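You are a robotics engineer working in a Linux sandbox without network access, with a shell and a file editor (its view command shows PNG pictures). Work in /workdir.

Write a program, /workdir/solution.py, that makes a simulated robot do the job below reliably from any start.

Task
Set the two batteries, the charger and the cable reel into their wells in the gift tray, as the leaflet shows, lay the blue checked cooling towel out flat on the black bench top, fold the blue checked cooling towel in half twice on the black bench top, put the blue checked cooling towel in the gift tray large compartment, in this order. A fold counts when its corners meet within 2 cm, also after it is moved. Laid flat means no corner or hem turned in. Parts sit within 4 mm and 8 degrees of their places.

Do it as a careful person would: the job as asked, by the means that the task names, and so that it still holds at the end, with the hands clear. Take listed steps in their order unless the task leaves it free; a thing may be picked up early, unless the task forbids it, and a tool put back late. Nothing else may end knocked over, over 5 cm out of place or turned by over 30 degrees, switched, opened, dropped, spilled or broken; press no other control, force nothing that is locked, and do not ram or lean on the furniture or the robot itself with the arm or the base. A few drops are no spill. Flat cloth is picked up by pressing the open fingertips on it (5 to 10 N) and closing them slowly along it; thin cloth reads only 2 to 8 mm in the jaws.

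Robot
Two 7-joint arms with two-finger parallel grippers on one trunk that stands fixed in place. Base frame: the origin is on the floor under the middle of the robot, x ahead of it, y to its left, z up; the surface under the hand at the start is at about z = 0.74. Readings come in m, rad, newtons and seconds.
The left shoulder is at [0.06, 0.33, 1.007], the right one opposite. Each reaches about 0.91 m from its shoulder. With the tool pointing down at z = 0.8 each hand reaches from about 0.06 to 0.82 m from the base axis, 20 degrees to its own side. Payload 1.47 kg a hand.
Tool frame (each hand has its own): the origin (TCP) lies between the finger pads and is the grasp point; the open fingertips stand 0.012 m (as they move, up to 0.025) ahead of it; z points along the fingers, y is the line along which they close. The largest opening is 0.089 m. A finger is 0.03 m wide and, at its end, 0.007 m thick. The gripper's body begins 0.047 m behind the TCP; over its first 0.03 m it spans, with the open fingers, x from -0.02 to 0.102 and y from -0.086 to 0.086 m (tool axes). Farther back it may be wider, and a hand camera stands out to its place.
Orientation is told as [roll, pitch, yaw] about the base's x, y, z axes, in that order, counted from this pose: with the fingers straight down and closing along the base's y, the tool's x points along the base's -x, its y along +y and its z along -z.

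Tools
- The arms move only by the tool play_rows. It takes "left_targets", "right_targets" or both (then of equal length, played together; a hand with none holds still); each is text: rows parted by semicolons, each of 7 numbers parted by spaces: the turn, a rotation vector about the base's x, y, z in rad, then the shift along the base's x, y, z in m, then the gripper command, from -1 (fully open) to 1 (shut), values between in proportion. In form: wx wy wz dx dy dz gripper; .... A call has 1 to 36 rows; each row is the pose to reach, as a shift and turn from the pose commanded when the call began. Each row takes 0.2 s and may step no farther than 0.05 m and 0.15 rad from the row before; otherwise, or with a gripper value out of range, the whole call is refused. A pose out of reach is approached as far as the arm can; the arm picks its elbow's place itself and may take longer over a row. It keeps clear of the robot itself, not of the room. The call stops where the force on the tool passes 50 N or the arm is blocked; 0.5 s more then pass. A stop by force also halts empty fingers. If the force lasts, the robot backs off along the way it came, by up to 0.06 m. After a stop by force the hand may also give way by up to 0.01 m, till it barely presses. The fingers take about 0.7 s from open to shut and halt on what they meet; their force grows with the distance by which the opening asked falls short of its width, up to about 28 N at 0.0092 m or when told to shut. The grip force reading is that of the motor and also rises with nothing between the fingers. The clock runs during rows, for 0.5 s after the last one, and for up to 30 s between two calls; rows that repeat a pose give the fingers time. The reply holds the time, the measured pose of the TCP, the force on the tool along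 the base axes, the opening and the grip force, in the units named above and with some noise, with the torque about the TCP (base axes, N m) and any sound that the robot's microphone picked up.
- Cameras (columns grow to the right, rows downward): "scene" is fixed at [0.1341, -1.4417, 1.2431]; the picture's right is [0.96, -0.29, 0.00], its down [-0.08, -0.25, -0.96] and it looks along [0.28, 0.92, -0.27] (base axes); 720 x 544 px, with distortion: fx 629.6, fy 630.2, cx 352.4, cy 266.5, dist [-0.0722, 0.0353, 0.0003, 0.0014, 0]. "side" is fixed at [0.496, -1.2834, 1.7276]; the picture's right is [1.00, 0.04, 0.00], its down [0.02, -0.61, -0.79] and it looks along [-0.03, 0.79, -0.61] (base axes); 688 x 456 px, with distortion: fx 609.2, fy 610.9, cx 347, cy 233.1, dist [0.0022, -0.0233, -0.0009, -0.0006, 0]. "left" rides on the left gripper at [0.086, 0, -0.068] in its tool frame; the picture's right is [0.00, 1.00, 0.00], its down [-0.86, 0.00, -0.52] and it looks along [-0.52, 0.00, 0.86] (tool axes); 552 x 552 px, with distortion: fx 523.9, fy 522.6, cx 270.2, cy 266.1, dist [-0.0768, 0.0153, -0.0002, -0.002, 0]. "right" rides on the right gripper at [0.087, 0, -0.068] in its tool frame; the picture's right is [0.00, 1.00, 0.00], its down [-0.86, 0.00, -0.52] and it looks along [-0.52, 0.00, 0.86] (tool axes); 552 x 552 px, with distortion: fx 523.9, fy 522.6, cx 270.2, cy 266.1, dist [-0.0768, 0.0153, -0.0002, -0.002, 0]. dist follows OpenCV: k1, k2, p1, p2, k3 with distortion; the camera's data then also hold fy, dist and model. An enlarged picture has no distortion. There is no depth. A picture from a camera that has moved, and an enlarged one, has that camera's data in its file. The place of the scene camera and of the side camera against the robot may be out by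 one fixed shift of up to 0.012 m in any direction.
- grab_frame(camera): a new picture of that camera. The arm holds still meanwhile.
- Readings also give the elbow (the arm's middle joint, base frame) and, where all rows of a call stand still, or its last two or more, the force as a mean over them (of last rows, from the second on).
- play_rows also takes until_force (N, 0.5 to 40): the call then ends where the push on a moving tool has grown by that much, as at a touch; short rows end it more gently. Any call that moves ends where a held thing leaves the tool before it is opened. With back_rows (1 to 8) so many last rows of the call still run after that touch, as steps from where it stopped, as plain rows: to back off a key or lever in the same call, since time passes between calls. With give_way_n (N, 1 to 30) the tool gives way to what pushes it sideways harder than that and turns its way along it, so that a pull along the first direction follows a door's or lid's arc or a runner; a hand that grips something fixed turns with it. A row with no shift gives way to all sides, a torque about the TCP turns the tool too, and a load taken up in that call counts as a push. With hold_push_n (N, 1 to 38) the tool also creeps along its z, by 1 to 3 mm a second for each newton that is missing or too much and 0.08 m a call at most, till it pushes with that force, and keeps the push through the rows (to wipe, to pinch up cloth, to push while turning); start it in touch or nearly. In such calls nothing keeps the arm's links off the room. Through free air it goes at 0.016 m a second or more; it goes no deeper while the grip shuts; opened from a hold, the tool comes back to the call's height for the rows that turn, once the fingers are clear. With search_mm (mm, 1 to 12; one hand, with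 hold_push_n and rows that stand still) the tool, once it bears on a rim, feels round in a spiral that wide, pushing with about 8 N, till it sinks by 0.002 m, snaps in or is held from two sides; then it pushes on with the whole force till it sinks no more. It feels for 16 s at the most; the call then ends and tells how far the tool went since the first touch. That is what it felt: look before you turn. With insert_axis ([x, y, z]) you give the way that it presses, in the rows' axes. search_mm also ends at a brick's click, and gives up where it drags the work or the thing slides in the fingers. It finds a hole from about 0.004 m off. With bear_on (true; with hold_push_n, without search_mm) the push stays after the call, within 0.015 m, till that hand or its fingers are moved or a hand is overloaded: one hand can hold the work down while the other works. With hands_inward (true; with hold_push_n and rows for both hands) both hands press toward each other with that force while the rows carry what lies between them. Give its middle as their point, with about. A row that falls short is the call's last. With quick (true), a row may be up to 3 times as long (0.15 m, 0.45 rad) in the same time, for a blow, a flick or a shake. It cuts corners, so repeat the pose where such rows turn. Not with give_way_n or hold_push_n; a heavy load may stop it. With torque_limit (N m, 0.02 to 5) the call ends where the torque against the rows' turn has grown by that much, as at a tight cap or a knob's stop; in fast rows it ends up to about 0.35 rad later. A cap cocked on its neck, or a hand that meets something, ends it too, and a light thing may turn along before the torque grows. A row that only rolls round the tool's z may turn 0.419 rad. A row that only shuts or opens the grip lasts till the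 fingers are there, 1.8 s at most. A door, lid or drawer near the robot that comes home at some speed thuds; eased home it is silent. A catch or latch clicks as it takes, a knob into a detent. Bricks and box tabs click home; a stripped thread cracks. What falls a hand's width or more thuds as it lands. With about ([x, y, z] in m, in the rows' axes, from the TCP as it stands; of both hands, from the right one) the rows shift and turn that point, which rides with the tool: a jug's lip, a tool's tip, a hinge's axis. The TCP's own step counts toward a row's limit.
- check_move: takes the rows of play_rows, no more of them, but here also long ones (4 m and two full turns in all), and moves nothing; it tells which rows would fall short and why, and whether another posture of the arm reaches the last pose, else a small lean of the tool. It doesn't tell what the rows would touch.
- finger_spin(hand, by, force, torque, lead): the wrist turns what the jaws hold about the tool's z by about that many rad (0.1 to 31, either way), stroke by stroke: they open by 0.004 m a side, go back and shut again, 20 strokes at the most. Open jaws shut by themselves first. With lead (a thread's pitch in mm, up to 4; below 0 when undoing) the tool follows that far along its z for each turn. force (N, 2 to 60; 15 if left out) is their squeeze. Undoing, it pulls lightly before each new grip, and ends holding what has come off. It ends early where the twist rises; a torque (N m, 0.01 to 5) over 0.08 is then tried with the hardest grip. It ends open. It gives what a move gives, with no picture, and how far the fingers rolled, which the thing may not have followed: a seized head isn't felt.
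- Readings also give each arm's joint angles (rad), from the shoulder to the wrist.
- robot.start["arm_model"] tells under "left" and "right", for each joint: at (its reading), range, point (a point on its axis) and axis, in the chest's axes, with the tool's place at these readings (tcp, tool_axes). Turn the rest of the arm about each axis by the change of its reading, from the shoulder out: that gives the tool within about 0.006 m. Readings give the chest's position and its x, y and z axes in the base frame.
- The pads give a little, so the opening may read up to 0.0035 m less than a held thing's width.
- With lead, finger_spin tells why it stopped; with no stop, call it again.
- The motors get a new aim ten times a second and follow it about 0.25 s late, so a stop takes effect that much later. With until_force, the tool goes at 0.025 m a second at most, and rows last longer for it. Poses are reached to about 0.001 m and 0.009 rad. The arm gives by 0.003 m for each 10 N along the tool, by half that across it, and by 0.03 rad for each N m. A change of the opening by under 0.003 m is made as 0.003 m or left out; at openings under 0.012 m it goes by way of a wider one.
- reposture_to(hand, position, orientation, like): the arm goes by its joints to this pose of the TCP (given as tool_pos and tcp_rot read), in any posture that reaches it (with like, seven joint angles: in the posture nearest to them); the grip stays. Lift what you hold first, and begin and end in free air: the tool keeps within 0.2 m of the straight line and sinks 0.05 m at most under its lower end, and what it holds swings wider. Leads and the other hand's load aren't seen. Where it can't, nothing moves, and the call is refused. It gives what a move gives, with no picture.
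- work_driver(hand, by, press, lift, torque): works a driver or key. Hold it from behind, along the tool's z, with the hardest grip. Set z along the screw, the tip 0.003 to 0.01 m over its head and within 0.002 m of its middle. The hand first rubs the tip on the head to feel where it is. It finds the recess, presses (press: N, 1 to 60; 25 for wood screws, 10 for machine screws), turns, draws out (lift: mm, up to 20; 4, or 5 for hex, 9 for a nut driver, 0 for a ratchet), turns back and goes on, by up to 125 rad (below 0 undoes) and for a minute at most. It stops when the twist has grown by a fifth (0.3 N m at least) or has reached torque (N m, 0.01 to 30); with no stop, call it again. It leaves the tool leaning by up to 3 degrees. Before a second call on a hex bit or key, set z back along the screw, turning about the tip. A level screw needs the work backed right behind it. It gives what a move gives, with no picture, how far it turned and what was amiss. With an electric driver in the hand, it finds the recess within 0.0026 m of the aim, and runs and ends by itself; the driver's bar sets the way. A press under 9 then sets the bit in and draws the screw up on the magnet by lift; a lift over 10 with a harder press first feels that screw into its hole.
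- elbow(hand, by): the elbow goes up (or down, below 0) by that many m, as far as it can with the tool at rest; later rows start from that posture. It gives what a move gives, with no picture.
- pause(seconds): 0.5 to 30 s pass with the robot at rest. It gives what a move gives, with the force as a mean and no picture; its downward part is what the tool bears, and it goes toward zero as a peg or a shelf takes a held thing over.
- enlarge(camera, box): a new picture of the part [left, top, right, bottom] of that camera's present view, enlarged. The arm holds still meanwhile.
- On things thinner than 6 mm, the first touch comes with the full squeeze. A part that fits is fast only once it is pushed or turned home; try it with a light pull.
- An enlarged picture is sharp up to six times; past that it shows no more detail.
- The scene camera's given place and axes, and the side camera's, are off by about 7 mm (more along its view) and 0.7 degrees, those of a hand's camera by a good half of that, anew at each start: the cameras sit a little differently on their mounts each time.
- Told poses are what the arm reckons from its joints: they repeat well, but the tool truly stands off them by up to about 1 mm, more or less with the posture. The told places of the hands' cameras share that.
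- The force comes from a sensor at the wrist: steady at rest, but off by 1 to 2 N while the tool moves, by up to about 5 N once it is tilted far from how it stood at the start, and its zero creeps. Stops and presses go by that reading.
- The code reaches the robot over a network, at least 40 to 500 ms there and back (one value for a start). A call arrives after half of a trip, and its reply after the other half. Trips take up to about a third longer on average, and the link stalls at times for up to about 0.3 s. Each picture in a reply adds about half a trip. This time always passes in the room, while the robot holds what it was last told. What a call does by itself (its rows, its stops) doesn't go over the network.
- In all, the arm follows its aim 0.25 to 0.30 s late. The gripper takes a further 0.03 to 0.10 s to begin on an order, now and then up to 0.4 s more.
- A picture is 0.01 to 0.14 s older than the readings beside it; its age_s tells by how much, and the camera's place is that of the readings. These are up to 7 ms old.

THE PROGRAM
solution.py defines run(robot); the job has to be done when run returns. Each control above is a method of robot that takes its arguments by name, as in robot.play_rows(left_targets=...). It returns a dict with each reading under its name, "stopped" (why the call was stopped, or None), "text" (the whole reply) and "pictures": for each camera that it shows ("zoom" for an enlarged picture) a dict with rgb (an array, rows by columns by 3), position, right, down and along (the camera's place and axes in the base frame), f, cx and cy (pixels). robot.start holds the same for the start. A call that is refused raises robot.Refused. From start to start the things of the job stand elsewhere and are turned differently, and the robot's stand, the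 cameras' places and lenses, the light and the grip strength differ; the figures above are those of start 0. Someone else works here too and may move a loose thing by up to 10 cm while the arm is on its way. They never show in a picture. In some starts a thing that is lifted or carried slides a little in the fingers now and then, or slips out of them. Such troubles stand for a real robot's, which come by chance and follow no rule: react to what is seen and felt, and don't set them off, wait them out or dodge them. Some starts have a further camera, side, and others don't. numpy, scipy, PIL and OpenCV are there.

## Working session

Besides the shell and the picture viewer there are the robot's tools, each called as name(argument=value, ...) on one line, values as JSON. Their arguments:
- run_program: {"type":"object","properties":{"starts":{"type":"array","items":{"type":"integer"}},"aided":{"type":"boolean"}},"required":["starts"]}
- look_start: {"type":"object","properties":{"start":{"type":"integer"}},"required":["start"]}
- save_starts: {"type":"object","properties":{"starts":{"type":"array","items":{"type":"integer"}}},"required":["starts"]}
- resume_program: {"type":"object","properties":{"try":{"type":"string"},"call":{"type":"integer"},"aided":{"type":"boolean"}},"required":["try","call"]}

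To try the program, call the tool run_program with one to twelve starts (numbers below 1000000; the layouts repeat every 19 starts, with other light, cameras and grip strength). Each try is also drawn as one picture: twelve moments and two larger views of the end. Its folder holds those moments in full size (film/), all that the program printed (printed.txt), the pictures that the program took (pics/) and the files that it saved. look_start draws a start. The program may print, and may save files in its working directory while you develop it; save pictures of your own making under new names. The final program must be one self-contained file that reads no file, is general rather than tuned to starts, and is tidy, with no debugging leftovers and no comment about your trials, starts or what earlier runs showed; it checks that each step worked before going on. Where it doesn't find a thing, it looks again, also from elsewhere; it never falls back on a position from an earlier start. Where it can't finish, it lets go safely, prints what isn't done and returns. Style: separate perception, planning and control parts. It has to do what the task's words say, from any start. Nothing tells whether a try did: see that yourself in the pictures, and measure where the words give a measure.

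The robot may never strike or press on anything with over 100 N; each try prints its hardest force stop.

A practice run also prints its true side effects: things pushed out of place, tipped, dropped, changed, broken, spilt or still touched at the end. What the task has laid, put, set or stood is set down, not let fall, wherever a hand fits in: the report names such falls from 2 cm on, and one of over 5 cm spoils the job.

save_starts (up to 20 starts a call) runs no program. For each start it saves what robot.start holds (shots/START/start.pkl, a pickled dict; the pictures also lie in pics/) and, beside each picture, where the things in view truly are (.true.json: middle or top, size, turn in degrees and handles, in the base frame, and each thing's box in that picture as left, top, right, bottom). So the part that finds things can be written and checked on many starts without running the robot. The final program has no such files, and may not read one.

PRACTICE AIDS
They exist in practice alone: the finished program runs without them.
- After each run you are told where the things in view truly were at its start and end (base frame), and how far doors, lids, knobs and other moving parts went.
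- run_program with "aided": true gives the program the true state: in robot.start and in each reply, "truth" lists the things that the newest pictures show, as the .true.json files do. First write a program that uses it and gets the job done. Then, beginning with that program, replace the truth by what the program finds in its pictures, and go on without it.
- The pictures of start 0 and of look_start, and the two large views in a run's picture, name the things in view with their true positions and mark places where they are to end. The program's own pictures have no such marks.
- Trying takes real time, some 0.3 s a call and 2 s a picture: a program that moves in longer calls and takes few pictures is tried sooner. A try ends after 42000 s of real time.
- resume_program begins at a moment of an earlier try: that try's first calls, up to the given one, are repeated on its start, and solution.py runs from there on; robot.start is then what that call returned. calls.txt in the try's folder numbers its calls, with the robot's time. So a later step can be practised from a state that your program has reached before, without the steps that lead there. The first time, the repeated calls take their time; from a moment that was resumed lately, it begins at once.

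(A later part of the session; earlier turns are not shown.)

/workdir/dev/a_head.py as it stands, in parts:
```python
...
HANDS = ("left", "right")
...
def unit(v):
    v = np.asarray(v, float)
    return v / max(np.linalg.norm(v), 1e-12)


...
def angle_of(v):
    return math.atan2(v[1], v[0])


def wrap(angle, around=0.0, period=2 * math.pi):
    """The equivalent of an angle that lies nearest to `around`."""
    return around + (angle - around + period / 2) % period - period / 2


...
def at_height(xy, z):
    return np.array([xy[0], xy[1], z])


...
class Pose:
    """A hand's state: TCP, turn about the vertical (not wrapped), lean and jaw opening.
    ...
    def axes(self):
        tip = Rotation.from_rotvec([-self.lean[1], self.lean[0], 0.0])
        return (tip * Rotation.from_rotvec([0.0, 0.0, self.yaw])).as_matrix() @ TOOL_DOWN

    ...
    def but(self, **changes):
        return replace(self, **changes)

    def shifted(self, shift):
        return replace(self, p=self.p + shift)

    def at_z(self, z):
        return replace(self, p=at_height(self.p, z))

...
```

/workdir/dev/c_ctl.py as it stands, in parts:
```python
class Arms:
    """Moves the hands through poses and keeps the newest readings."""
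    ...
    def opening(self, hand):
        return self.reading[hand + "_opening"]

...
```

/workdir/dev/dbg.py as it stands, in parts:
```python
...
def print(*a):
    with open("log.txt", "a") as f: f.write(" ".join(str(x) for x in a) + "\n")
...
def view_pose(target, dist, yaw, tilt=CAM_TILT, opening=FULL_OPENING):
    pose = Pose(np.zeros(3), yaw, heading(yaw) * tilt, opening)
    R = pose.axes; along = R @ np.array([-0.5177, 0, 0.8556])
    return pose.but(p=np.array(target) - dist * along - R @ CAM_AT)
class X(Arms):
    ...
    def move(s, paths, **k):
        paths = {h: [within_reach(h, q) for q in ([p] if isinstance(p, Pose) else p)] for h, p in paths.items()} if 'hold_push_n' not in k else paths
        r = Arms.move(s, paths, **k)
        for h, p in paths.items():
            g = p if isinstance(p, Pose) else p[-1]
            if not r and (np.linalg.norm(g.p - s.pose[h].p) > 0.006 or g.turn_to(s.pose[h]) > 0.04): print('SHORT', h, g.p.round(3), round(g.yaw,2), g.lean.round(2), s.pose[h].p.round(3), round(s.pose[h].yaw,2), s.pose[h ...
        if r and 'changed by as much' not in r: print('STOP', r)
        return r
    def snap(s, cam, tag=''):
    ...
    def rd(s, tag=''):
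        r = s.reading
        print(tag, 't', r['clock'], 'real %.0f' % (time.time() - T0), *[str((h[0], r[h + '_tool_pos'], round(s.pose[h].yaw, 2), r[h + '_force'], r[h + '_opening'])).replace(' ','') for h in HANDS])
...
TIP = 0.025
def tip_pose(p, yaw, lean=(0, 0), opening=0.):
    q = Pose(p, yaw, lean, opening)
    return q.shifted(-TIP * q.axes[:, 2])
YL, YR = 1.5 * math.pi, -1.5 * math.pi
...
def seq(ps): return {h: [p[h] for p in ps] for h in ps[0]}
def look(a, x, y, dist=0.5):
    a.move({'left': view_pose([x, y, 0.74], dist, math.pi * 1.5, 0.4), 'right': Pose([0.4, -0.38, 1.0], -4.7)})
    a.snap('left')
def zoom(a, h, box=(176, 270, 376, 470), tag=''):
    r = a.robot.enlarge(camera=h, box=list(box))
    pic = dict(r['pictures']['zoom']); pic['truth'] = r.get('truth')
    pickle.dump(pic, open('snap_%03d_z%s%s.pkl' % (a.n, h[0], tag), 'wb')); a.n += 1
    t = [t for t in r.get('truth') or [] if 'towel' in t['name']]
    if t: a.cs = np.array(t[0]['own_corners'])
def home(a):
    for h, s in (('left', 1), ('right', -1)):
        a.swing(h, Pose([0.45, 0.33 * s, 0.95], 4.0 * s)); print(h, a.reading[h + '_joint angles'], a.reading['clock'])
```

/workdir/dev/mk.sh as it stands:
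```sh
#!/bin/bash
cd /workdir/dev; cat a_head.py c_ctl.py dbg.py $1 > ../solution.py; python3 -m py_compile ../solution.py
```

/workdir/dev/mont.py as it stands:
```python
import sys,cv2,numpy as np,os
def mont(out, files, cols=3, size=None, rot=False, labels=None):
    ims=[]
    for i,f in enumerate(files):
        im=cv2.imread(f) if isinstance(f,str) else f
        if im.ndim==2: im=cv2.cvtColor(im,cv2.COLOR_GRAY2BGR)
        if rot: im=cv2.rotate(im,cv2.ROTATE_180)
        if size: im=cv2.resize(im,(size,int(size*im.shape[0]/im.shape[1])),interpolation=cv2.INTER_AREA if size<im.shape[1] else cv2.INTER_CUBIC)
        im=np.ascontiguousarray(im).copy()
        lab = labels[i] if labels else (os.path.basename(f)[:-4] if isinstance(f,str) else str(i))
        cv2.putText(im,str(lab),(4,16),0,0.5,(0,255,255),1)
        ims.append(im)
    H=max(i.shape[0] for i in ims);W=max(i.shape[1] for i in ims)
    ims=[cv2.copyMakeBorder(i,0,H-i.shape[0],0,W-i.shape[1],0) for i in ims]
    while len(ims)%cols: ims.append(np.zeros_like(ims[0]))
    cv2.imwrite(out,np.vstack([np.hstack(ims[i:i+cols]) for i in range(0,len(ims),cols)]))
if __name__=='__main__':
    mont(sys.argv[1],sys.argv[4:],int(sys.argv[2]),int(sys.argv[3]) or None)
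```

View /workdir/v/a.jpg

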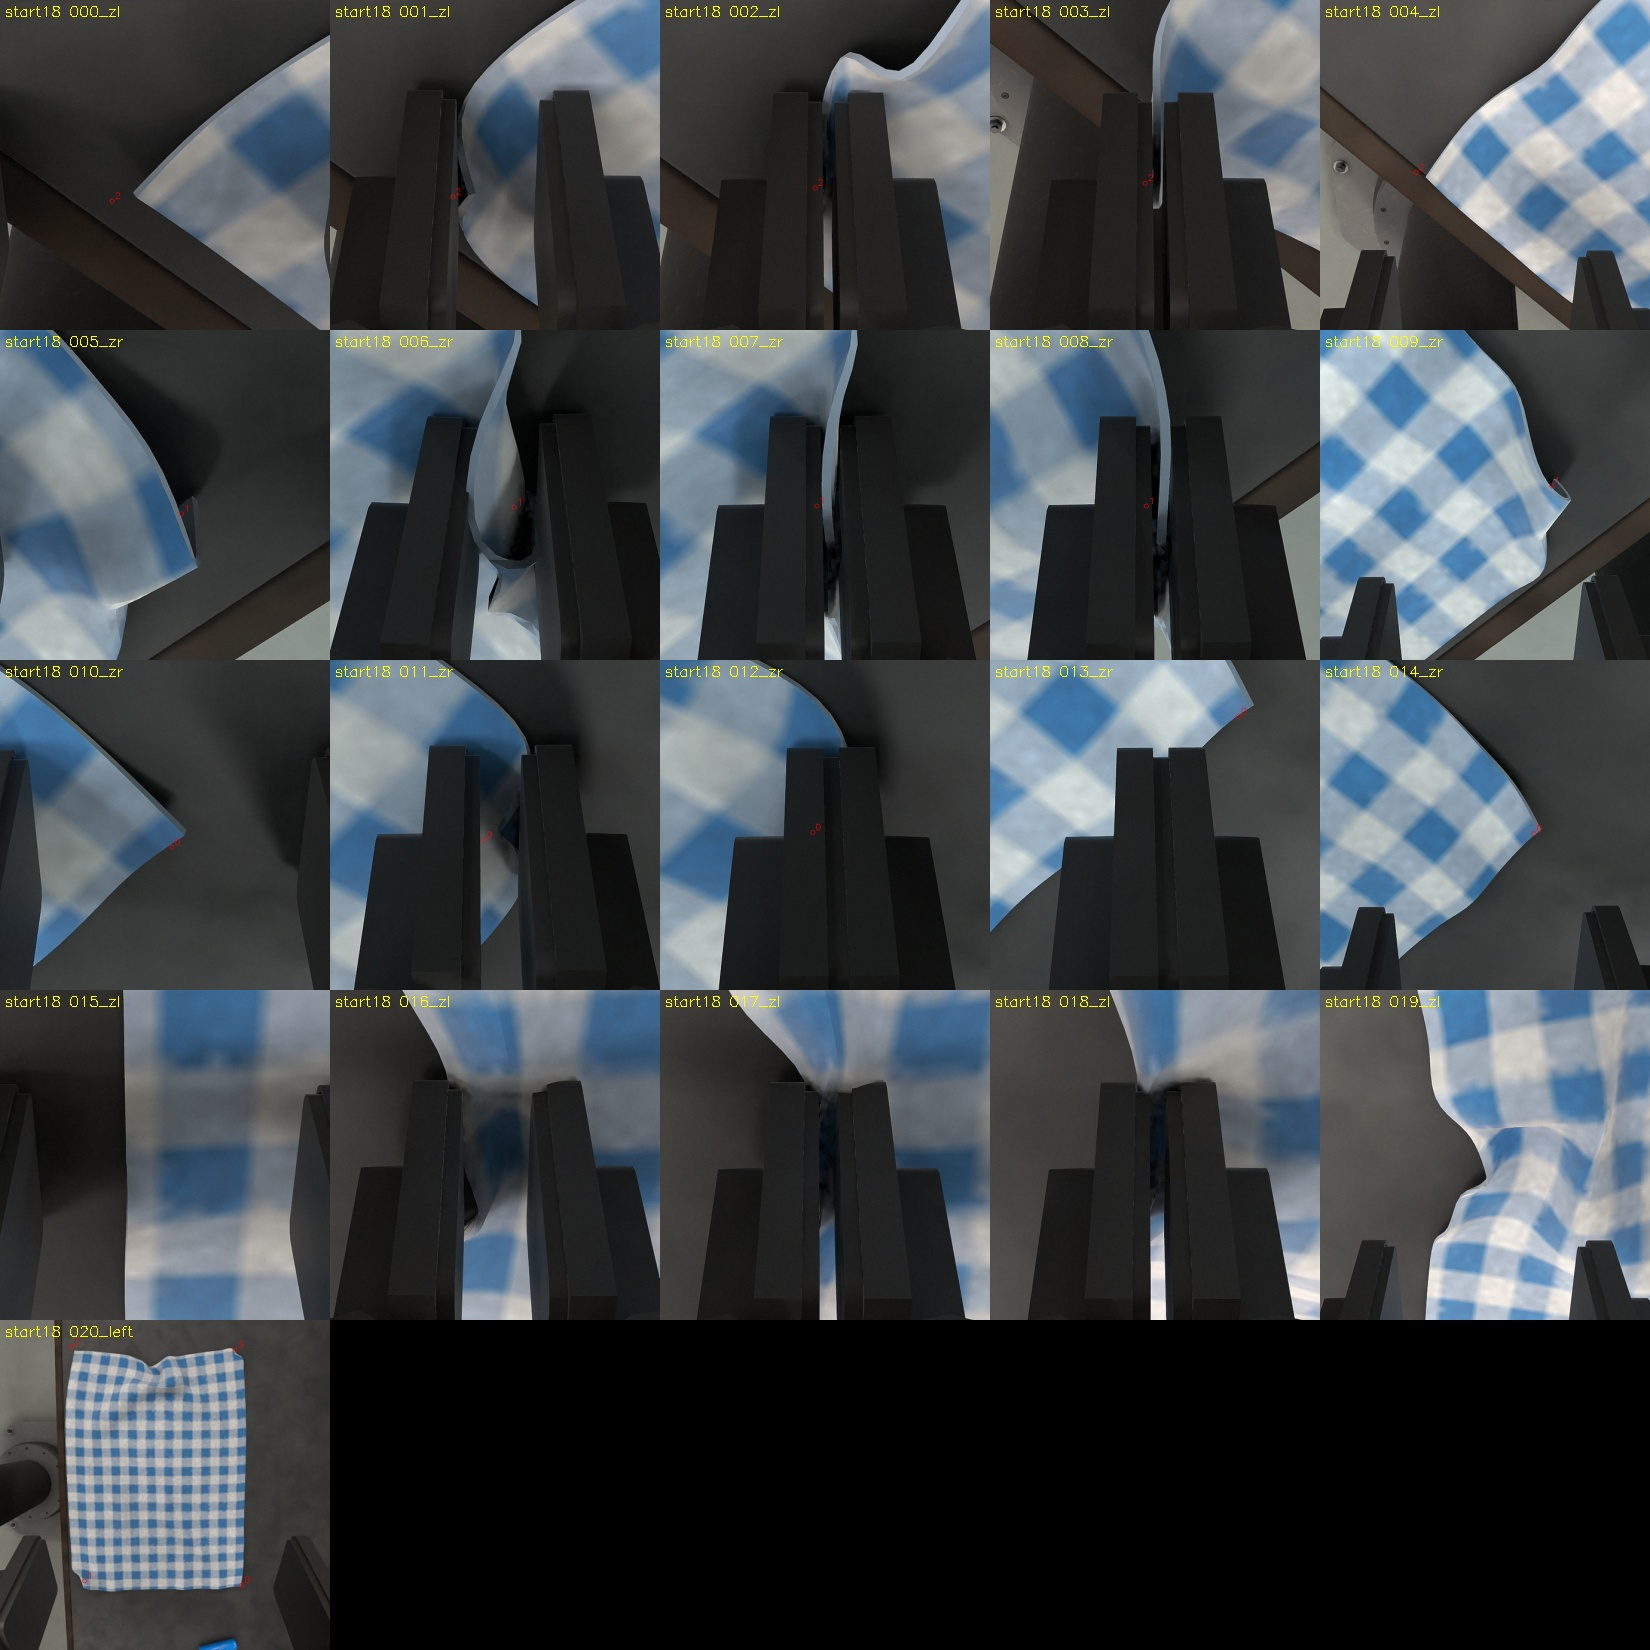

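```bash
cd /workdir
cat >> dev/dbg.py <<'E'
def jaw_yaw(h, inward, near): return wrap(angle_of(inward) + math.pi / 2, near, math.pi)
def grab(a, spots, depth=0.032, w=0.05, force=7, z0=0.769):
    ps = {h: Pose(at_height(c[:2] + i * (depth - w / 2), z0), jaw_yaw(h, i, near), opening=w) for h, (c, i, near) in spots.items()}
    a.move({h: [p.at_z(0.85), p] for h, p in ps.items()})
    a.move({h: a.pose[h] for h in ps}, settle=1, hold_push_n=force); a.rd('touch')
    a.move({h: a.pose[h].but(opening=0.) for h in ps}, jaw=0.007, hold_push_n=force); a.rd('pinched')
    return ps
def arc(a, start, goal, turn, lean, rise, zend=0.012):
    def at(t, z, l):
        return {h: tip_pose(at_height(start[h].p[:2] + (goal[h] - start[h].p[:2]) * t, 0.74 + z), start[h].yaw + turn[h] * min(1, t / 0.9), lean[h] * l) for h in start}
    return seq([at(0.06, 0.3 * rise, 0), at(0.25, 0.8 * rise, 0.3), at(0.5, rise, 0.6), at(0.75, 0.8 * rise, 0.9), at(0.92, 0.35 * rise, 1), at(1.0, zend, 1)])
def release(a, hs, w=0.04):
    a.move({h: a.pose[h].but(opening=w) for h in hs}, jaw=0.015)
    a.move({h: a.pose[h].shifted([0, 0, 0.1]) for h in hs})
E
cat > dev/e1.py <<'E'
def run(robot):
    a = X(robot)
    home(a)
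    cs = np.array([[0.624,-0.097,0.749],[0.357,-0.085,0.741],[0.335,0.295,0.746],[0.616,0.285,0.748]])
    ps = grab(a, {'left': (cs[3] + [0.005, 0.005, 0], unit([-1, -1]), 5.5), 'right': (cs[0], unit([-1, 1]), -5.5)})
    zoom(a, 'left'); zoom(a, 'right'); print(a.cs)
    goal = {'left': a.cs[2][:2] + unit([1, -1]) * 0.016, 'right': a.cs[1][:2] + unit([1, 1]) * 0.016}
    a.move(arc(a, ps, goal, {'left': -math.pi / 2, 'right': math.pi / 2}, {'left': unit([-1, 1]) * 0.2, 'right': unit([-1, -1]) * 0.2}, 0.115), step=0.02); a.rd('over')
    a.snap('left'); a.snap('right')
    release(a, HANDS)
    look(a, 0.45, 0.1)
    cs = a.cs
    mid = (cs[2] + cs[3])[:2] / 2 + [0.068, 0]; tgt = (cs[0] + cs[1])[:2] / 2 + [0.068, 0]
    ps = grab(a, {'left': (mid, unit([0, -1]), 3.14)}, depth=0.035, z0=0.772)
    zoom(a, 'left')
    a.move(arc(a, ps, {'left': tgt + [0, 0.018]}, {'left': 0}, {'left': np.array([0, -0.2])}, 0.16, 0.016), step=0.025); a.rd('over')
    a.snap('left'); a.snap('side')
    release(a, ['left'])
    look(a, 0.45, 0.0, 0.35)
E
dev/mk.sh e1.py
```

```text
(no output)
```

resume_program(try="012_start18", call=74, aided=true)

```text
start 18: the program ran to its end; ended at 253 s after 25 calls; force stops 0; side effects: none; picture: runs/014_start18/film.png
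truly, at the start (base frame, m): gift battery middle [0.581, -0.198, 0.749], turned -75.0 degrees; gift battery middle [0.354, -0.401, 0.749], turned 2.0 degrees; charger middle [0.384, -0.48, 0.751], turned 60.0 degrees; cable reel middle [0.451, -0.26, 0.749], turned 124.0 degrees; blue checked cooling towel middle [0.544, 0.193, 0.755], its own corners [[0.497, 0.253, 0.741], [0.434, 0.2, 0.741], [0.674, 0.188, 0.741], [0.699, 0.255, 0.741]], 31% lying open; black bench top top [0.67, -0.17, 0.74], turned 90.0 degrees; gift tray large compartment top [0.56, -0.441, 0.744], turned -90.0 degrees; gift tray middle [0.56, -0.49, 0.755], turned -90.0 degrees
truly, at the end (base frame, m): gift battery middle [0.581, -0.198, 0.75], turned -75.0 degrees; gift battery middle [0.354, -0.401, 0.749], turned 2.0 degrees; charger middle [0.384, -0.48, 0.751], turned 60.0 degrees; cable reel middle [0.451, -0.26, 0.749], turned 124.0 degrees; blue checked cooling towel middle [0.454, 0.082, 0.746], its own corners [[0.354, -0.056, 0.743], [0.361, -0.084, 0.741], [0.37, 0.298, 0.745], [0.582, 0.226, 0.744]], 61% lying open; black bench top top [0.67, -0.17, 0.74], turned 90.0 degrees; gift tray large compartment top [0.56, -0.441, 0.744], turned -90.0 degrees; gift tray middle [0.56, -0.49, 0.755], turned -90.0 degrees
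```

```bash
cd /workdir; d=$(ls -d runs/* | tail -1); cat $d/log.txt | cut -c1-260; python3 dev/ld.py 5 330 "$d/snap*"
```

```text
left [-0.063, -0.241, 0.061, 2.344, 0.016, 1.042, 0.848] 194.3
right [-0.059, -0.248, 0.058, 2.353, 0.016, 1.033, 0.848] 198.1
touch t 203.3 real 12 ('l',[0.6161,0.285,0.7643],5.49,[-1.8,0.2,4.0],0.05) ('r',[0.6194,-0.0914,0.7644],-5.5,[-0.2,-0.2,2.1],0.0504)
STOP stopped in row 6 (left hand): the held thing left the tool; the commanded pose is now the measured one
pinched t 206.7 real 22 ('l',[0.618,0.2834,0.767],5.5,[-0.4,0.2,1.4],0.0119) ('r',[0.6172,-0.0859,0.7669],-5.49,[-0.6,0.7,1.3],0.0119)
[[ 0.611 -0.089  0.752]
 [ 0.361 -0.088  0.741]
 [ 0.349  0.299  0.747]
 [ 0.622  0.278  0.744]]
over t 213.0 real 45 ('l',[0.3565,0.2914,0.7764],3.92,[-0.6,-0.1,0.1],0.0) ('r',[0.3691,-0.0804,0.7763],-3.93,[-0.1,0.8,0.5],0.0022)
  snap 2 left  0.777 [[0.377,-0.085,0.761],[0.361,-0.088,0.741],[0.371,0.298,0.744],[0.58,0.208,0.743]] 0.58
  snap 3 right  0.777 [[0.377,-0.085,0.761],[0.361,-0.088,0.741],[0.371,0.298,0.744],[0.58,0.208,0.743]] 0.58
  snap 4 left  0.775 [[0.352,-0.081,0.763],[0.361,-0.084,0.741],[0.371,0.298,0.744],[0.581,0.207,0.744]] 0.59
SHORT left [0.545 0.242 0.772] 3.14 [-0.  0.] [0.545 0.243 0.766] 3.14 [-0.  0.] [-0.401, 0.482, 0.581, 2.14, -0.44, 0.637, 0.489]
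touch t 228.5 real 67 ('l',[0.5446,0.2426,0.7662],3.14,[-0.3,-0.1,0.3],0.05) ('r',[0.4001,-0.3806,1.0006],-4.7,[-0.2,0.1,0.0],0.0889)
pinched t 237.2 real 87 ('l',[0.5458,0.2415,0.7658],3.14,[-0.8,-1.1,7.0],0.0) ('r',[0.4,-0.3807,1.0006],-4.7,[-0.2,0.0,0.1],0.0889)
over t 243.3 real 96 ('l',[0.423,-0.0685,0.777],3.15,[-0.1,0.0,0.6],0.0) ('r',[0.4001,-0.3806,1.0006],-4.7,[-0.6,-0.1,-0.1],0.0889)
  snap 6 left  0.771 [[0.356,-0.068,0.748],[0.361,-0.084,0.741],[0.37,0.298,0.745],[0.582,0.226,0.744]] 0.61
  snap 7 side  0.771 [[0.356,-0.068,0.748],[0.361,-0.084,0.741],[0.37,0.298,0.745],[0.582,0.226,0.744]] 0.61
  snap 8 left  0.771 [[0.354,-0.056,0.743],[0.361,-0.084,0.741],[0.37,0.298,0.745],[0.582,0.226,0.744]] 0.61
```

View /workdir/v/a.jpg

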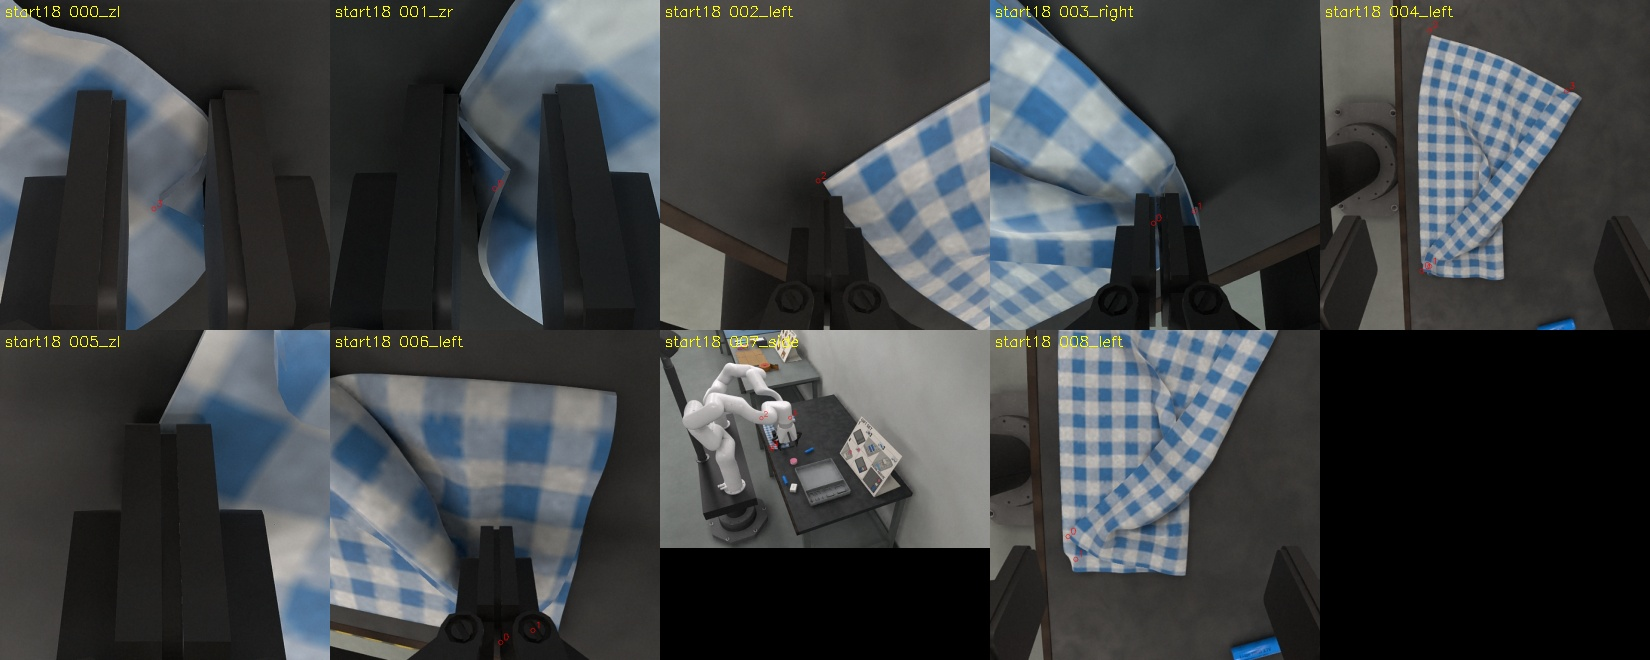

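```bash
cd /workdir; python3 - <<'E'
s=open('dev/dbg.py').read()
s=s.replace("""    a.move({h: a.pose[h].but(opening=0.) for h in ps}, jaw=0.007, hold_push_n=force); a.rd('pinched')
""","""    for _ in range(3):
        if not a.move({h: a.pose[h].but(opening=0.) for h in ps}, jaw=0.007, hold_push_n=force): break
        for h in ps: a.pose[h].opening = a.opening(h)
    a.rd('pinched')
""")
open('dev/dbg.py','w').write(s)
E
cat > dev/e1.py <<'E'
def run(robot):
    a = X(robot)
    cs = np.array([[0.624,-0.097,0.749],[0.357,-0.085,0.741],[0.335,0.295,0.746],[0.616,0.285,0.748]])
    ps = grab(a, {'left': (cs[2], unit([1, -1]), 3.9), 'right': (cs[1], unit([1, 1]), -3.9)})
    zoom(a, 'left'); zoom(a, 'right'); print(a.cs)
    goal = {'left': a.cs[3][:2] + unit([-1, -1]) * 0.006, 'right': a.cs[0][:2] + unit([-1, 1]) * 0.016}
    a.move(arc(a, ps, goal, {'left': math.pi / 2, 'right': -math.pi / 2}, {'left': unit([1, 1]) * 0.1, 'right': unit([1, -1]) * 0.1}, 0.115), step=0.02); a.rd('over')
    a.snap('left'); a.snap('right')
    release(a, HANDS)
    look(a, 0.55, 0.1)
    cs = a.cs
    mid = (cs[2] + cs[3])[:2] / 2 + [-0.068, 0]; tgt = (cs[0] + cs[1])[:2] / 2 + [-0.068, 0]
    ps = grab(a, {'left': (mid, unit([0, -1]), 3.14)}, depth=0.035, z0=0.772)
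    zoom(a, 'left')
    a.move(arc(a, ps, {'left': tgt + [0, 0.018]}, {'left': 0}, {'left': np.array([0, -0.2])}, 0.16, 0.016), step=0.025); a.rd('over')
    a.snap('left'); a.snap('side')
    release(a, ['left'])
    look(a, 0.55, 0.0, 0.35)
E
dev/mk.sh e1.py
```

```text
(no output)
```

resume_program(try="014_start18", call=76, aided=true)

```text
start 18: the program ran to its end; ended at 250 s after 23 calls; force stops 0; side effects: none; picture: runs/015_start18/film.png
truly, at the start (base frame, m): gift battery middle [0.581, -0.198, 0.749], turned -75.0 degrees; gift battery middle [0.354, -0.401, 0.749], turned 2.0 degrees; charger middle [0.384, -0.48, 0.751], turned 60.0 degrees; cable reel middle [0.451, -0.26, 0.749], turned 124.0 degrees; blue checked cooling towel middle [0.544, 0.193, 0.755], its own corners [[0.497, 0.253, 0.741], [0.434, 0.2, 0.741], [0.674, 0.188, 0.741], [0.699, 0.255, 0.741]], 31% lying open; black bench top top [0.67, -0.17, 0.74], turned 90.0 degrees; gift tray large compartment top [0.56, -0.441, 0.744], turned -90.0 degrees; gift tray middle [0.56, -0.49, 0.755], turned -90.0 degrees
truly, at the end (base frame, m): gift battery middle [0.581, -0.198, 0.75], turned -75.0 degrees; gift battery middle [0.354, -0.401, 0.749], turned 2.0 degrees; charger middle [0.384, -0.48, 0.751], turned 60.0 degrees; cable reel middle [0.451, -0.26, 0.749], turned 124.0 degrees; blue checked cooling towel middle [0.553, 0.009, 0.747], its own corners [[0.629, -0.089, 0.746], [0.602, -0.07, 0.754], [0.614, -0.081, 0.76], [0.514, 0.081, 0.776]], 27% lying open; black bench top top [0.67, -0.17, 0.74], turned 90.0 degrees; gift tray large compartment top [0.56, -0.441, 0.744], turned -90.0 degrees; gift tray middle [0.56, -0.49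, 0.755], turned -90.0 degrees
```

```bash
cd /workdir; d=$(ls -d runs/* | tail -1); cat $d/log.txt | cut -c1-260; python3 dev/ld.py 5 330 "$d/snap*"; tail -n +77 $d/calls.txt | tr '\n' ';'
```

```text
touch t 202.7 real 13 ('l',[0.3394,0.2901,0.7643],3.93,[-1.0,0.3,2.9],0.0511) ('r',[0.3618,-0.0794,0.7646],-3.92,[-0.9,-0.2,2.6],0.049)
pinched t 206.9 real 26 ('l',[0.3415,0.289,0.7661],3.92,[-0.6,-2.8,7.6],0.0014) ('r',[0.3648,-0.0765,0.7661],-3.93,[1.2,2.2,8.5],0.0025)
[[ 0.617 -0.095  0.75 ]
 [ 0.359 -0.071  0.741]
 [ 0.341  0.289  0.744]
 [ 0.603  0.283  0.748]]
SHORT right [ 0.607 -0.085  0.777] -5.5 [ 0.07 -0.07] [ 0.604 -0.088  0.772] -5.49 [ 0.08 -0.08] [0.26, 0.7, 0.152, 1.63, 0.007, 0.862, 2.724]
over t 213.3 real 56 ('l',[0.5988,0.2815,0.7744],5.5,[-0.2,-0.1,1.8],0.0014) ('r',[0.6044,-0.0885,0.7724],-5.49,[-0.8,0.5,-0.1],0.0025)
  snap 2 left  0.768 [[0.632,-0.097,0.75],[0.608,-0.079,0.747],[0.597,0.28,0.752],[0.596,0.282,0.749]] 0.5
  snap 3 right  0.768 [[0.632,-0.097,0.75],[0.608,-0.079,0.747],[0.597,0.28,0.752],[0.596,0.282,0.749]] 0.5
  snap 4 left  0.756 [[0.635,-0.096,0.744],[0.608,-0.086,0.754],[0.609,0.283,0.752],[0.599,0.284,0.75]] 0.5
touch t 230.8 real 84 ('l',[0.5363,0.2736,0.7677],3.14,[-0.5,0.1,0.1],0.0504) ('r',[0.4008,-0.3798,1.0003],-4.7,[-0.6,0.2,0.2],0.0889)
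pinched t 234.0 real 96 ('l',[0.5381,0.2727,0.7671],3.14,[-0.8,-1.3,6.9],0.0025) ('r',[0.4007,-0.3799,1.0004],-4.7,[-0.4,0.1,0.4],0.0889)
over t 240.1 real 117 ('l',[0.5513,-0.0769,0.7756],3.15,[-0.4,0.3,0.6],0.0025) ('r',[0.4007,-0.3799,1.0003],-4.7,[-0.3,0.0,0.1],0.0889)
  snap 6 left  0.781 [[0.629,-0.089,0.746],[0.601,-0.07,0.753],[0.618,-0.077,0.757],[0.514,0.079,0.776]] 0.26
  snap 7 side  0.781 [[0.629,-0.089,0.746],[0.602,-0.07,0.753],[0.618,-0.077,0.757],[0.514,0.079,0.776]] 0.26
  snap 8 left  0.782 [[0.629,-0.089,0.746],[0.602,-0.07,0.754],[0.614,-0.081,0.76],[0.514,0.081,0.776]] 0.27
77 201.4 s play_rows;78 202.7 s play_rows;79 206.9 s play_rows;80 207.3 s enlarge;81 208.0 s enlarge;82 213.3 s play_rows;83 213.8 s grab_frame;84 214.5 s grab_frame;85 217.6 s play_rows;86 220.0 s play_rows;87 223.8 s play_rows;88 224.2 s grab_frame;89 229.4 s play_rows;90 230.8 s play_rows;91 234.0 s play_rows;92 234.5 s enlarge;93 240.1 s play_rows;94 240.6 s grab_frame;95 241.3 s grab_frame;96 243.7 s play_rows;97 245.3 s play_rows;98 249.7 s play_rows;99 250.1 s grab_frame;
```

View /workdir/v/a.jpg

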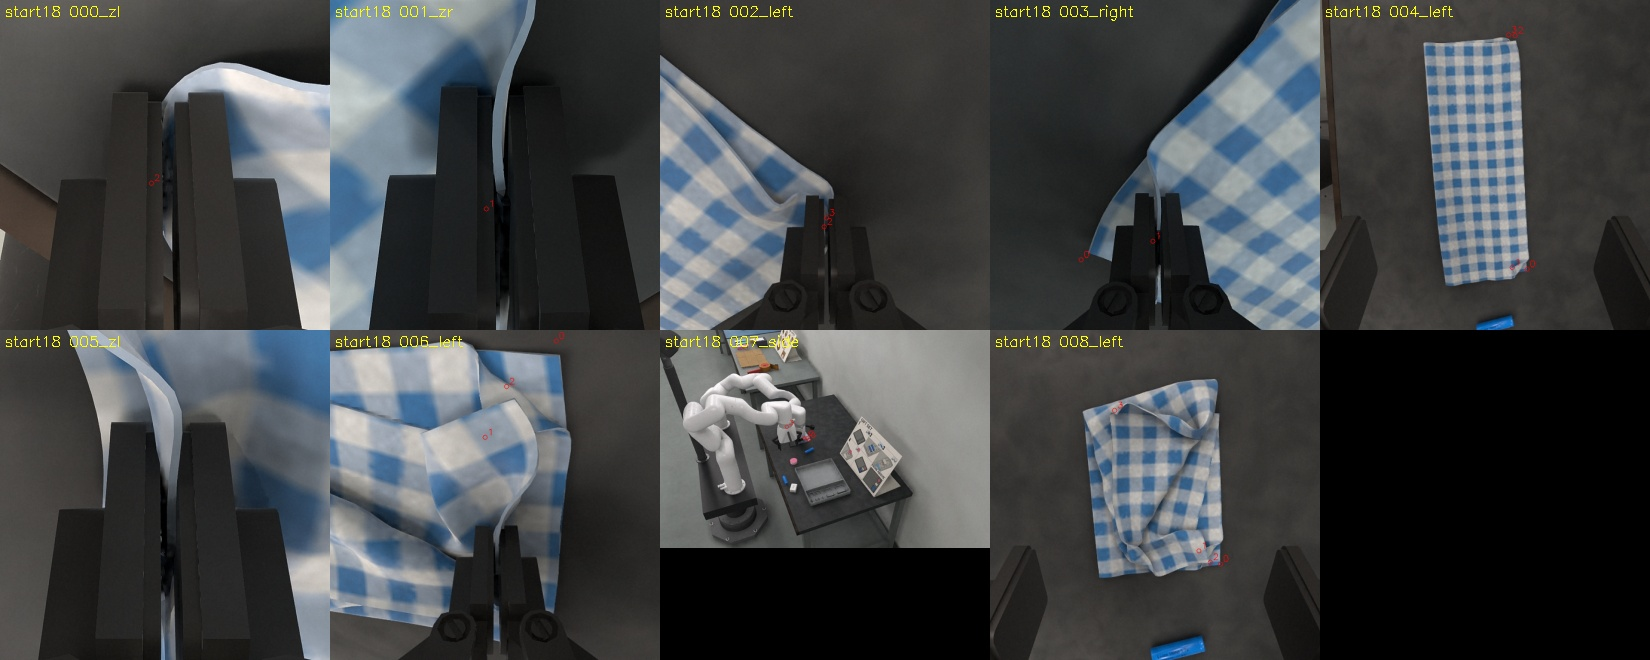

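```bash
cd /workdir
cat >> dev/dbg.py <<'E'
def stack(a, h, c, inward, near, depth, w, force, t0=0., t1=0., n=8, tag=''):
    y = jaw_yaw(h, inward, near); s = c[:2] + inward * (depth - w / 2)
    def at(z, t, o): return tip_pose(at_height(s, z), y, -inward * t, o)
    a.move({h: [at(0.82, t0, w), at(0.749, t0, w)]})
    a.move({h: a.pose[h]}, settle=2, hold_push_n=force); a.rd('touch' + tag)
    z = (a.pose[h].p + TIP * a.pose[h].axes[:, 2])[2]
    zoom(a, h, (126, 200, 426, 500))
    for _ in range(3):
        if not a.move({h: at(z, t1, 0.)}, jaw=w / n, hold_push_n=force): break
        a.pose[h].opening = a.opening(h)
    a.rd('pinched'); zoom(a, h)
E
cat > dev/e1.py <<'E'
def run(robot):
    a = X(robot)
    cs = np.array([[0.635,-0.096,0.744],[0.608,-0.086,0.754],[0.609,0.283,0.752],[0.599,0.284,0.75]])
    stack(a, 'left', np.array([0.537, 0.286]), unit([0, -1]), 3.14, 0.065, 0.06, 10)
    a.move({'left': a.pose['left'].shifted([0, -0.02, 0.06])}); a.rd('lift'); a.snap('left')
    stack(a, 'right', np.array([0.56, -0.096]), unit([0, 1]), -3.14, 0.035, 0.05, 10, 0.07, 0.15)
    a.move({'right': a.pose['right'].shifted([0, 0.02, 0.06])}); a.rd('lift'); a.snap('right'); a.snap('side')
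E
dev/mk.sh e1.py
```

```text
(no output)
```

resume_program(try="015_start18", call=88, aided=true)

```text
start 18: the program ran to its end; ended at 252 s after 15 calls; force stops 0; side effects: gt towel is still touched; picture: runs/016_start18/film.png
truly, at the start (base frame, m): gift battery middle [0.581, -0.198, 0.749], turned -75.0 degrees; gift battery middle [0.354, -0.401, 0.749], turned 2.0 degrees; charger middle [0.384, -0.48, 0.751], turned 60.0 degrees; cable reel middle [0.451, -0.26, 0.749], turned 124.0 degrees; blue checked cooling towel middle [0.544, 0.193, 0.755], its own corners [[0.497, 0.253, 0.741], [0.434, 0.2, 0.741], [0.674, 0.188, 0.741], [0.699, 0.255, 0.741]], 31% lying open; black bench top top [0.67, -0.17, 0.74], turned 90.0 degrees; gift tray large compartment top [0.56, -0.441, 0.744], turned -90.0 degrees; gift tray middle [0.56, -0.49, 0.755], turned -90.0 degrees
truly, at the end (base frame, m): gift battery middle [0.581, -0.198, 0.75], turned -75.0 degrees; gift battery middle [0.354, -0.401, 0.749], turned 2.0 degrees; charger middle [0.384, -0.48, 0.751], turned 60.0 degrees; cable reel middle [0.451, -0.26, 0.749], turned 124.0 degrees; blue checked cooling towel middle [0.549, 0.098, 0.761], its own corners [[0.623, -0.071, 0.783], [0.604, -0.049, 0.783], [0.592, 0.272, 0.79], [0.586, 0.252, 0.774]], 42% lying open; black bench top top [0.67, -0.17, 0.74], turned 90.0 degrees; gift tray large compartment top [0.56, -0.441, 0.744], turned -90.0 degrees; gift tray middle [0.56, -0.49, 0.755], turned -90.0 degrees
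```

```bash
cd /workdir; d=$(ls -d runs/* | tail -1); cat $d/log.txt | cut -c1-260; python3 dev/ld.py 3 400 "$d/snap*t.pkl" "$d/snap*_z*"
```

```text
SHORT left [0.537 0.252 0.775] 3.14 [-0.01 -0.  ] [0.537 0.251 0.763] 3.13 [-0.01  0.  ] [-0.115, 0.4, 0.274, 2.194, -0.202, 0.562, 0.302]
touch t 231.5 real 76 ('l',[0.5373,0.2513,0.7633],3.13,[-0.4,-1.2,2.5],0.059) ('r',[0.4006,-0.3797,1.0],-4.7,[-0.5,0.0,-0.1],0.0889)
pinched t 235.4 real 88 ('l',[0.5401,0.2488,0.7668],3.14,[-0.1,-4.1,9.9],0.0083) ('r',[0.4005,-0.3799,1.0],-4.7,[-0.4,0.2,-0.1],0.0889)
SHORT left [0.54  0.229 0.827] 3.14 [-0.    0.01] [0.537 0.231 0.821] 3.14 [0. 0.] [-0.105, 0.284, 0.318, 2.154, -0.133, 0.724, 0.3]
lift t 238.2 real 96 ('l',[0.5373,0.231,0.8209],3.14,[-0.3,0.0,-0.3],0.0076) ('r',[0.4005,-0.3797,1.0001],-4.7,[-0.4,0.1,0.2],0.0889)
  snap 2 left  0.819 [[0.628,-0.086,0.746],[0.602,-0.067,0.754],[0.592,0.272,0.789],[0.587,0.253,0.775]] 0.45
SHORT right [ 0.56  -0.088  0.775] -3.14 [ 0.   -0.07] [ 0.56  -0.088  0.765] -3.14 [-0.   -0.07] [0.281, 0.559, 0.164, 1.916, -0.045, 0.646, 0.454]
touch t 245.0 real 119 ('l',[0.5369,0.231,0.8211],3.14,[-0.5,-0.1,-0.2],0.0076) ('r',[0.5601,-0.0879,0.7648],-3.14,[-3.1,-0.9,5.8],0.0504)
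pinched t 248.2 real 132 ('l',[0.5369,0.2311,0.8211],3.14,[-0.5,-0.1,-0.1],0.0076) ('r',[0.5639,-0.0903,0.7684],-3.15,[1.8,-2.0,8.9],0.0043)
SHORT right [ 0.564 -0.07   0.828] -3.15 [-0.01 -0.15] [ 0.56  -0.07   0.822] -3.14 [-0.   -0.15] [0.216, 0.459, 0.243, 1.908, 0.052, 0.723, 0.393]
lift t 250.8 real 144 ('l',[0.537,0.231,0.821],3.14,[-0.6,-0.1,-0.1],0.0076) ('r',[0.5597,-0.07,0.8217],-3.14,[-0.6,1.0,0.1],0.0022)
  snap 5 right  0.82 [[0.623,-0.071,0.783],[0.604,-0.049,0.783],[0.592,0.272,0.79],[0.586,0.252,0.774]] 0.42
  snap 6 side  0.82 [[0.623,-0.071,0.783],[0.604,-0.049,0.783],[0.592,0.272,0.79],[0.586,0.252,0.774]] 0.42
```

View /workdir/v/a.jpg

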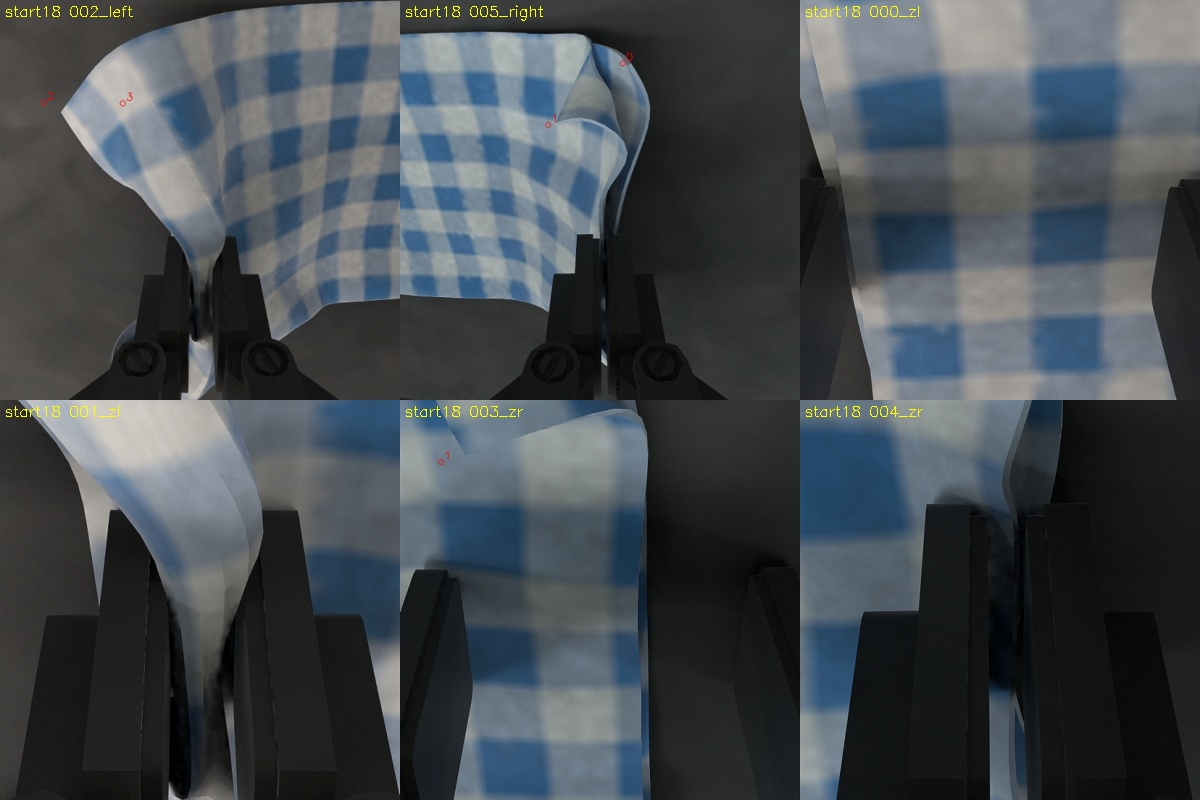

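```bash
cd /workdir
python3 - <<'E'
s=open('dev/dbg.py').read()
s=s.replace("if not r and (np.linalg","if not r and 'hold_push_n' not in k and (np.linalg").replace("> 0.006 or","> 0.009 or")
s+='''
def scoop(a, h, c, inward, near, depth, w, thick, force=10, n=8):
    y = jaw_yaw(h, inward, near); s = c[:2] + inward * (depth - w / 2)
    def at(z, o): return tip_pose(at_height(s, z), y, -inward * thick / (max(o, 0.018) + 0.007), o)
    a.move({h: [at(0.82, w), at(0.746 + thick, w)]})
    a.move({h: a.pose[h]}, settle=2, hold_push_n=force); a.rd('touch'); print(a.reading[h + '_wrist_torque'])
    z = (a.pose[h].p + TIP * a.pose[h].axes[:, 2])[2]
    zoom(a, h, (126, 200, 426, 500))
    for _ in range(3):
        o0 = a.opening(h)
        if not a.move({h: [at(z + 0.002 * (1 - o / w), o) for o in np.linspace(w, 0, n + 1) if o < o0 - 0.002 or o == 0]}, hold_push_n=force): break
        a.pose[h].opening = a.opening(h)
    a.rd('pinched'); zoom(a, h)
    return {h: Pose(at_height(s, z), y)}
'''
open('dev/dbg.py','w').write(s)
E
cat > dev/e1.py <<'E'
def run(robot):
    a = X(robot)
    ps = scoop(a, 'left', np.array([0.555, 0.287]), unit([0, -1]), 3.14, 0.035, 0.05, 0.003)
    a.move(arc(a, ps, {'left': np.array([0.573, -0.096 + 0.012])}, {'left': 0}, {'left': np.array([0, -0.3])}, 0.16, 0.02), step=0.025); a.rd('over')
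    a.snap('left')
    release(a, ['left'])
    look(a, 0.55, 0.0, 0.35)
    a.move({'left': Pose([0.45, 0.35, 1.0], 4.0)})
    c = a.cs[0]
    ps = scoop(a, 'right', np.array([c[0] - 0.055, c[1]]), unit([0, 1]), -3.14, 0.038, 0.055, 0.0055)
    p = ps['right']
    a.move({'right': tip_pose(at_height(p.p[:2] + [0, 0.01], 0.79), p.yaw)}); a.rd('lift'); a.snap('right')
    a.move({'right': [tip_pose(at_height(p.p[:2] + [0, 0.06], 0.89), p.yaw), tip_pose(at_height(p.p[:2] + [0, 0.12], 1.0), p.yaw)]}, step=0.025); a.rd('lift'); a.snap('side')
    x1 = 0.56 - 0.09; yy = -0.441 - 0.015
    a.move({'right': tip_pose([x1 + 0.2, yy, 0.99], YR)}, step=0.025, settle=3); a.snap('side')
    a.move({'right': [tip_pose([x1 + dx, yy, 0.744 + z], YR, (l, 0)) for dx, z, l in ((0.2, 0.2, 0), (0.16, 0.17, -0.2), (0.08, 0.11, -0.3), (0.02, 0.05, -0.3), (0, 0.02, -0.3))]}, step=0.02); a.rd('laid'); a.snap('right')
    release(a, ['right'])
    a.move({'right': view_pose([0.56, -0.441, 0.74], 0.33, YR, 0.3)}); a.snap('right')
E
dev/mk.sh e1.py
```

```text
(no output)
```

resume_program(try="015_start18", call=88, aided=true)

```text
start 18: the program ran to its end; ended at 294 s after 29 calls; force stops 0; side effects: none; picture: runs/017_start18/film.png
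truly, at the start (base frame, m): gift battery middle [0.581, -0.198, 0.749], turned -75.0 degrees; gift battery middle [0.354, -0.401, 0.749], turned 2.0 degrees; charger middle [0.384, -0.48, 0.751], turned 60.0 degrees; cable reel middle [0.451, -0.26, 0.749], turned 124.0 degrees; blue checked cooling towel middle [0.544, 0.193, 0.755], its own corners [[0.497, 0.253, 0.741], [0.434, 0.2, 0.741], [0.674, 0.188, 0.741], [0.699, 0.255, 0.741]], 31% lying open; black bench top top [0.67, -0.17, 0.74], turned 90.0 degrees; gift tray large compartment top [0.56, -0.441, 0.744], turned -90.0 degrees; gift tray middle [0.56, -0.49, 0.755], turned -90.0 degrees
truly, at the end (base frame, m): gift battery middle [0.581, -0.198, 0.75], turned -75.0 degrees; gift battery middle [0.354, -0.401, 0.749], turned 2.0 degrees; charger middle [0.384, -0.48, 0.751], turned 60.0 degrees; cable reel middle [0.451, -0.26, 0.749], turned 124.0 degrees; blue checked cooling towel middle [0.536, -0.438, 0.749], its own corners [[0.456, -0.509, 0.751], [0.451, -0.51, 0.754], [0.435, -0.502, 0.753], [0.439, -0.49, 0.749]], 26% lying open; black bench top top [0.67, -0.17, 0.74], turned 90.0 degrees; gift tray large compartment top [0.553, -0.441, 0.744], turned -90.0 degrees; gift tray middle [0.554, -0.49, 0.755], turned -90.0 degrees; leaflet middle [0.878, -0.497, 0.873], turned -86.0 degrees
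```

```bash
cd /workdir; d=$(ls -d runs/* | tail -1); cat $d/log.txt | cut -c1-260; python3 dev/ld.py 4 400 "$d/snap*"
```

```text
touch t 231.2 real 6 ('l',[0.555,0.2785,0.7643],3.14,[-1.2,0.2,3.4],0.0497) ('r',[0.4003,-0.3798,1.0001],-4.7,[-0.5,0.2,-0.1],0.0889)
[0.07, 0.06, 0.02]
pinched t 234.4 real 20 ('l',[0.5574,0.2832,0.7681],3.14,[-2.6,4.6,11.3],0.0072) ('r',[0.4002,-0.3798,1.0001],-4.7,[-0.3,0.2,0.0],0.0889)
over t 240.6 real 50 ('l',[0.5702,-0.0951,0.7777],3.14,[-0.4,0.1,0.5],0.0029) ('r',[0.4004,-0.3798,1.0],-4.7,[-0.3,-0.1,0.0],0.0889)
  snap 2 left  0.773 [[0.634,-0.093,0.741],[0.61,-0.083,0.75],[0.626,-0.092,0.765],[0.61,-0.09,0.756]] 0.26
  snap 3 left  0.771 [[0.634,-0.093,0.743],[0.61,-0.082,0.75],[0.627,-0.092,0.763],[0.612,-0.09,0.754]] 0.26
touch t 260.1 real 80 ('l',[0.4508,0.3491,1.0002],4.0,[-0.3,0.1,0.2],0.0889) ('r',[0.5781,-0.0832,0.7653],-3.14,[-0.7,0.5,1.3],0.0544)
[-0.11, -0.11, -0.04]
pinched t 268.1 real 110 ('l',[0.4507,0.3491,1.0002],4.0,[-0.2,0.2,0.2],0.0889) ('r',[0.5822,-0.0871,0.7688],-3.13,[0.5,0.2,9.0],0.0076)
lift t 270.7 real 124 ('l',[0.4508,0.3491,1.0002],4.0,[-0.2,0.1,0.2],0.0889) ('r',[0.5761,-0.0732,0.8088],-3.15,[-0.3,0.3,-0.6],0.0032)
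  snap 6 right  0.809 [[0.628,-0.081,0.778],[0.619,-0.075,0.786],[0.623,-0.081,0.799],[0.608,-0.081,0.8]] 0.23
lift t 274.5 real 148 ('l',[0.4509,0.349,1.0002],4.0,[-0.2,0.1,0.1],0.0889) ('r',[0.5789,0.0376,1.0242],-3.14,[-0.2,-0.1,-0.7],0.0032)
  snap 7 side  1.025 [[0.63,0.036,0.992],[0.63,0.04,0.999],[0.626,0.032,1.015],[0.612,0.032,1.016]] 0.07
  snap 8 side  1.015 [[0.668,-0.505,0.984],[0.671,-0.506,0.987],[0.662,-0.502,1.006],[0.66,-0.486,1.006]] 0.07
laid t 286.4 real 213 ('l',[0.4509,0.349,1.0001],4.0,[-0.1,0.1,0.1],0.0889) ('r',[0.462,-0.456,0.7875],-4.72,[1.1,-0.6,0.1],0.0032)
  snap 9 right  0.787 [[0.464,-0.507,0.755],[0.459,-0.506,0.761],[0.449,-0.5,0.773],[0.454,-0.484,0.775]] 0.24
  snap 10 right  0.769 [[0.456,-0.509,0.751],[0.451,-0.51,0.754],[0.435,-0.502,0.753],[0.439,-0.49,0.749]] 0.26
```

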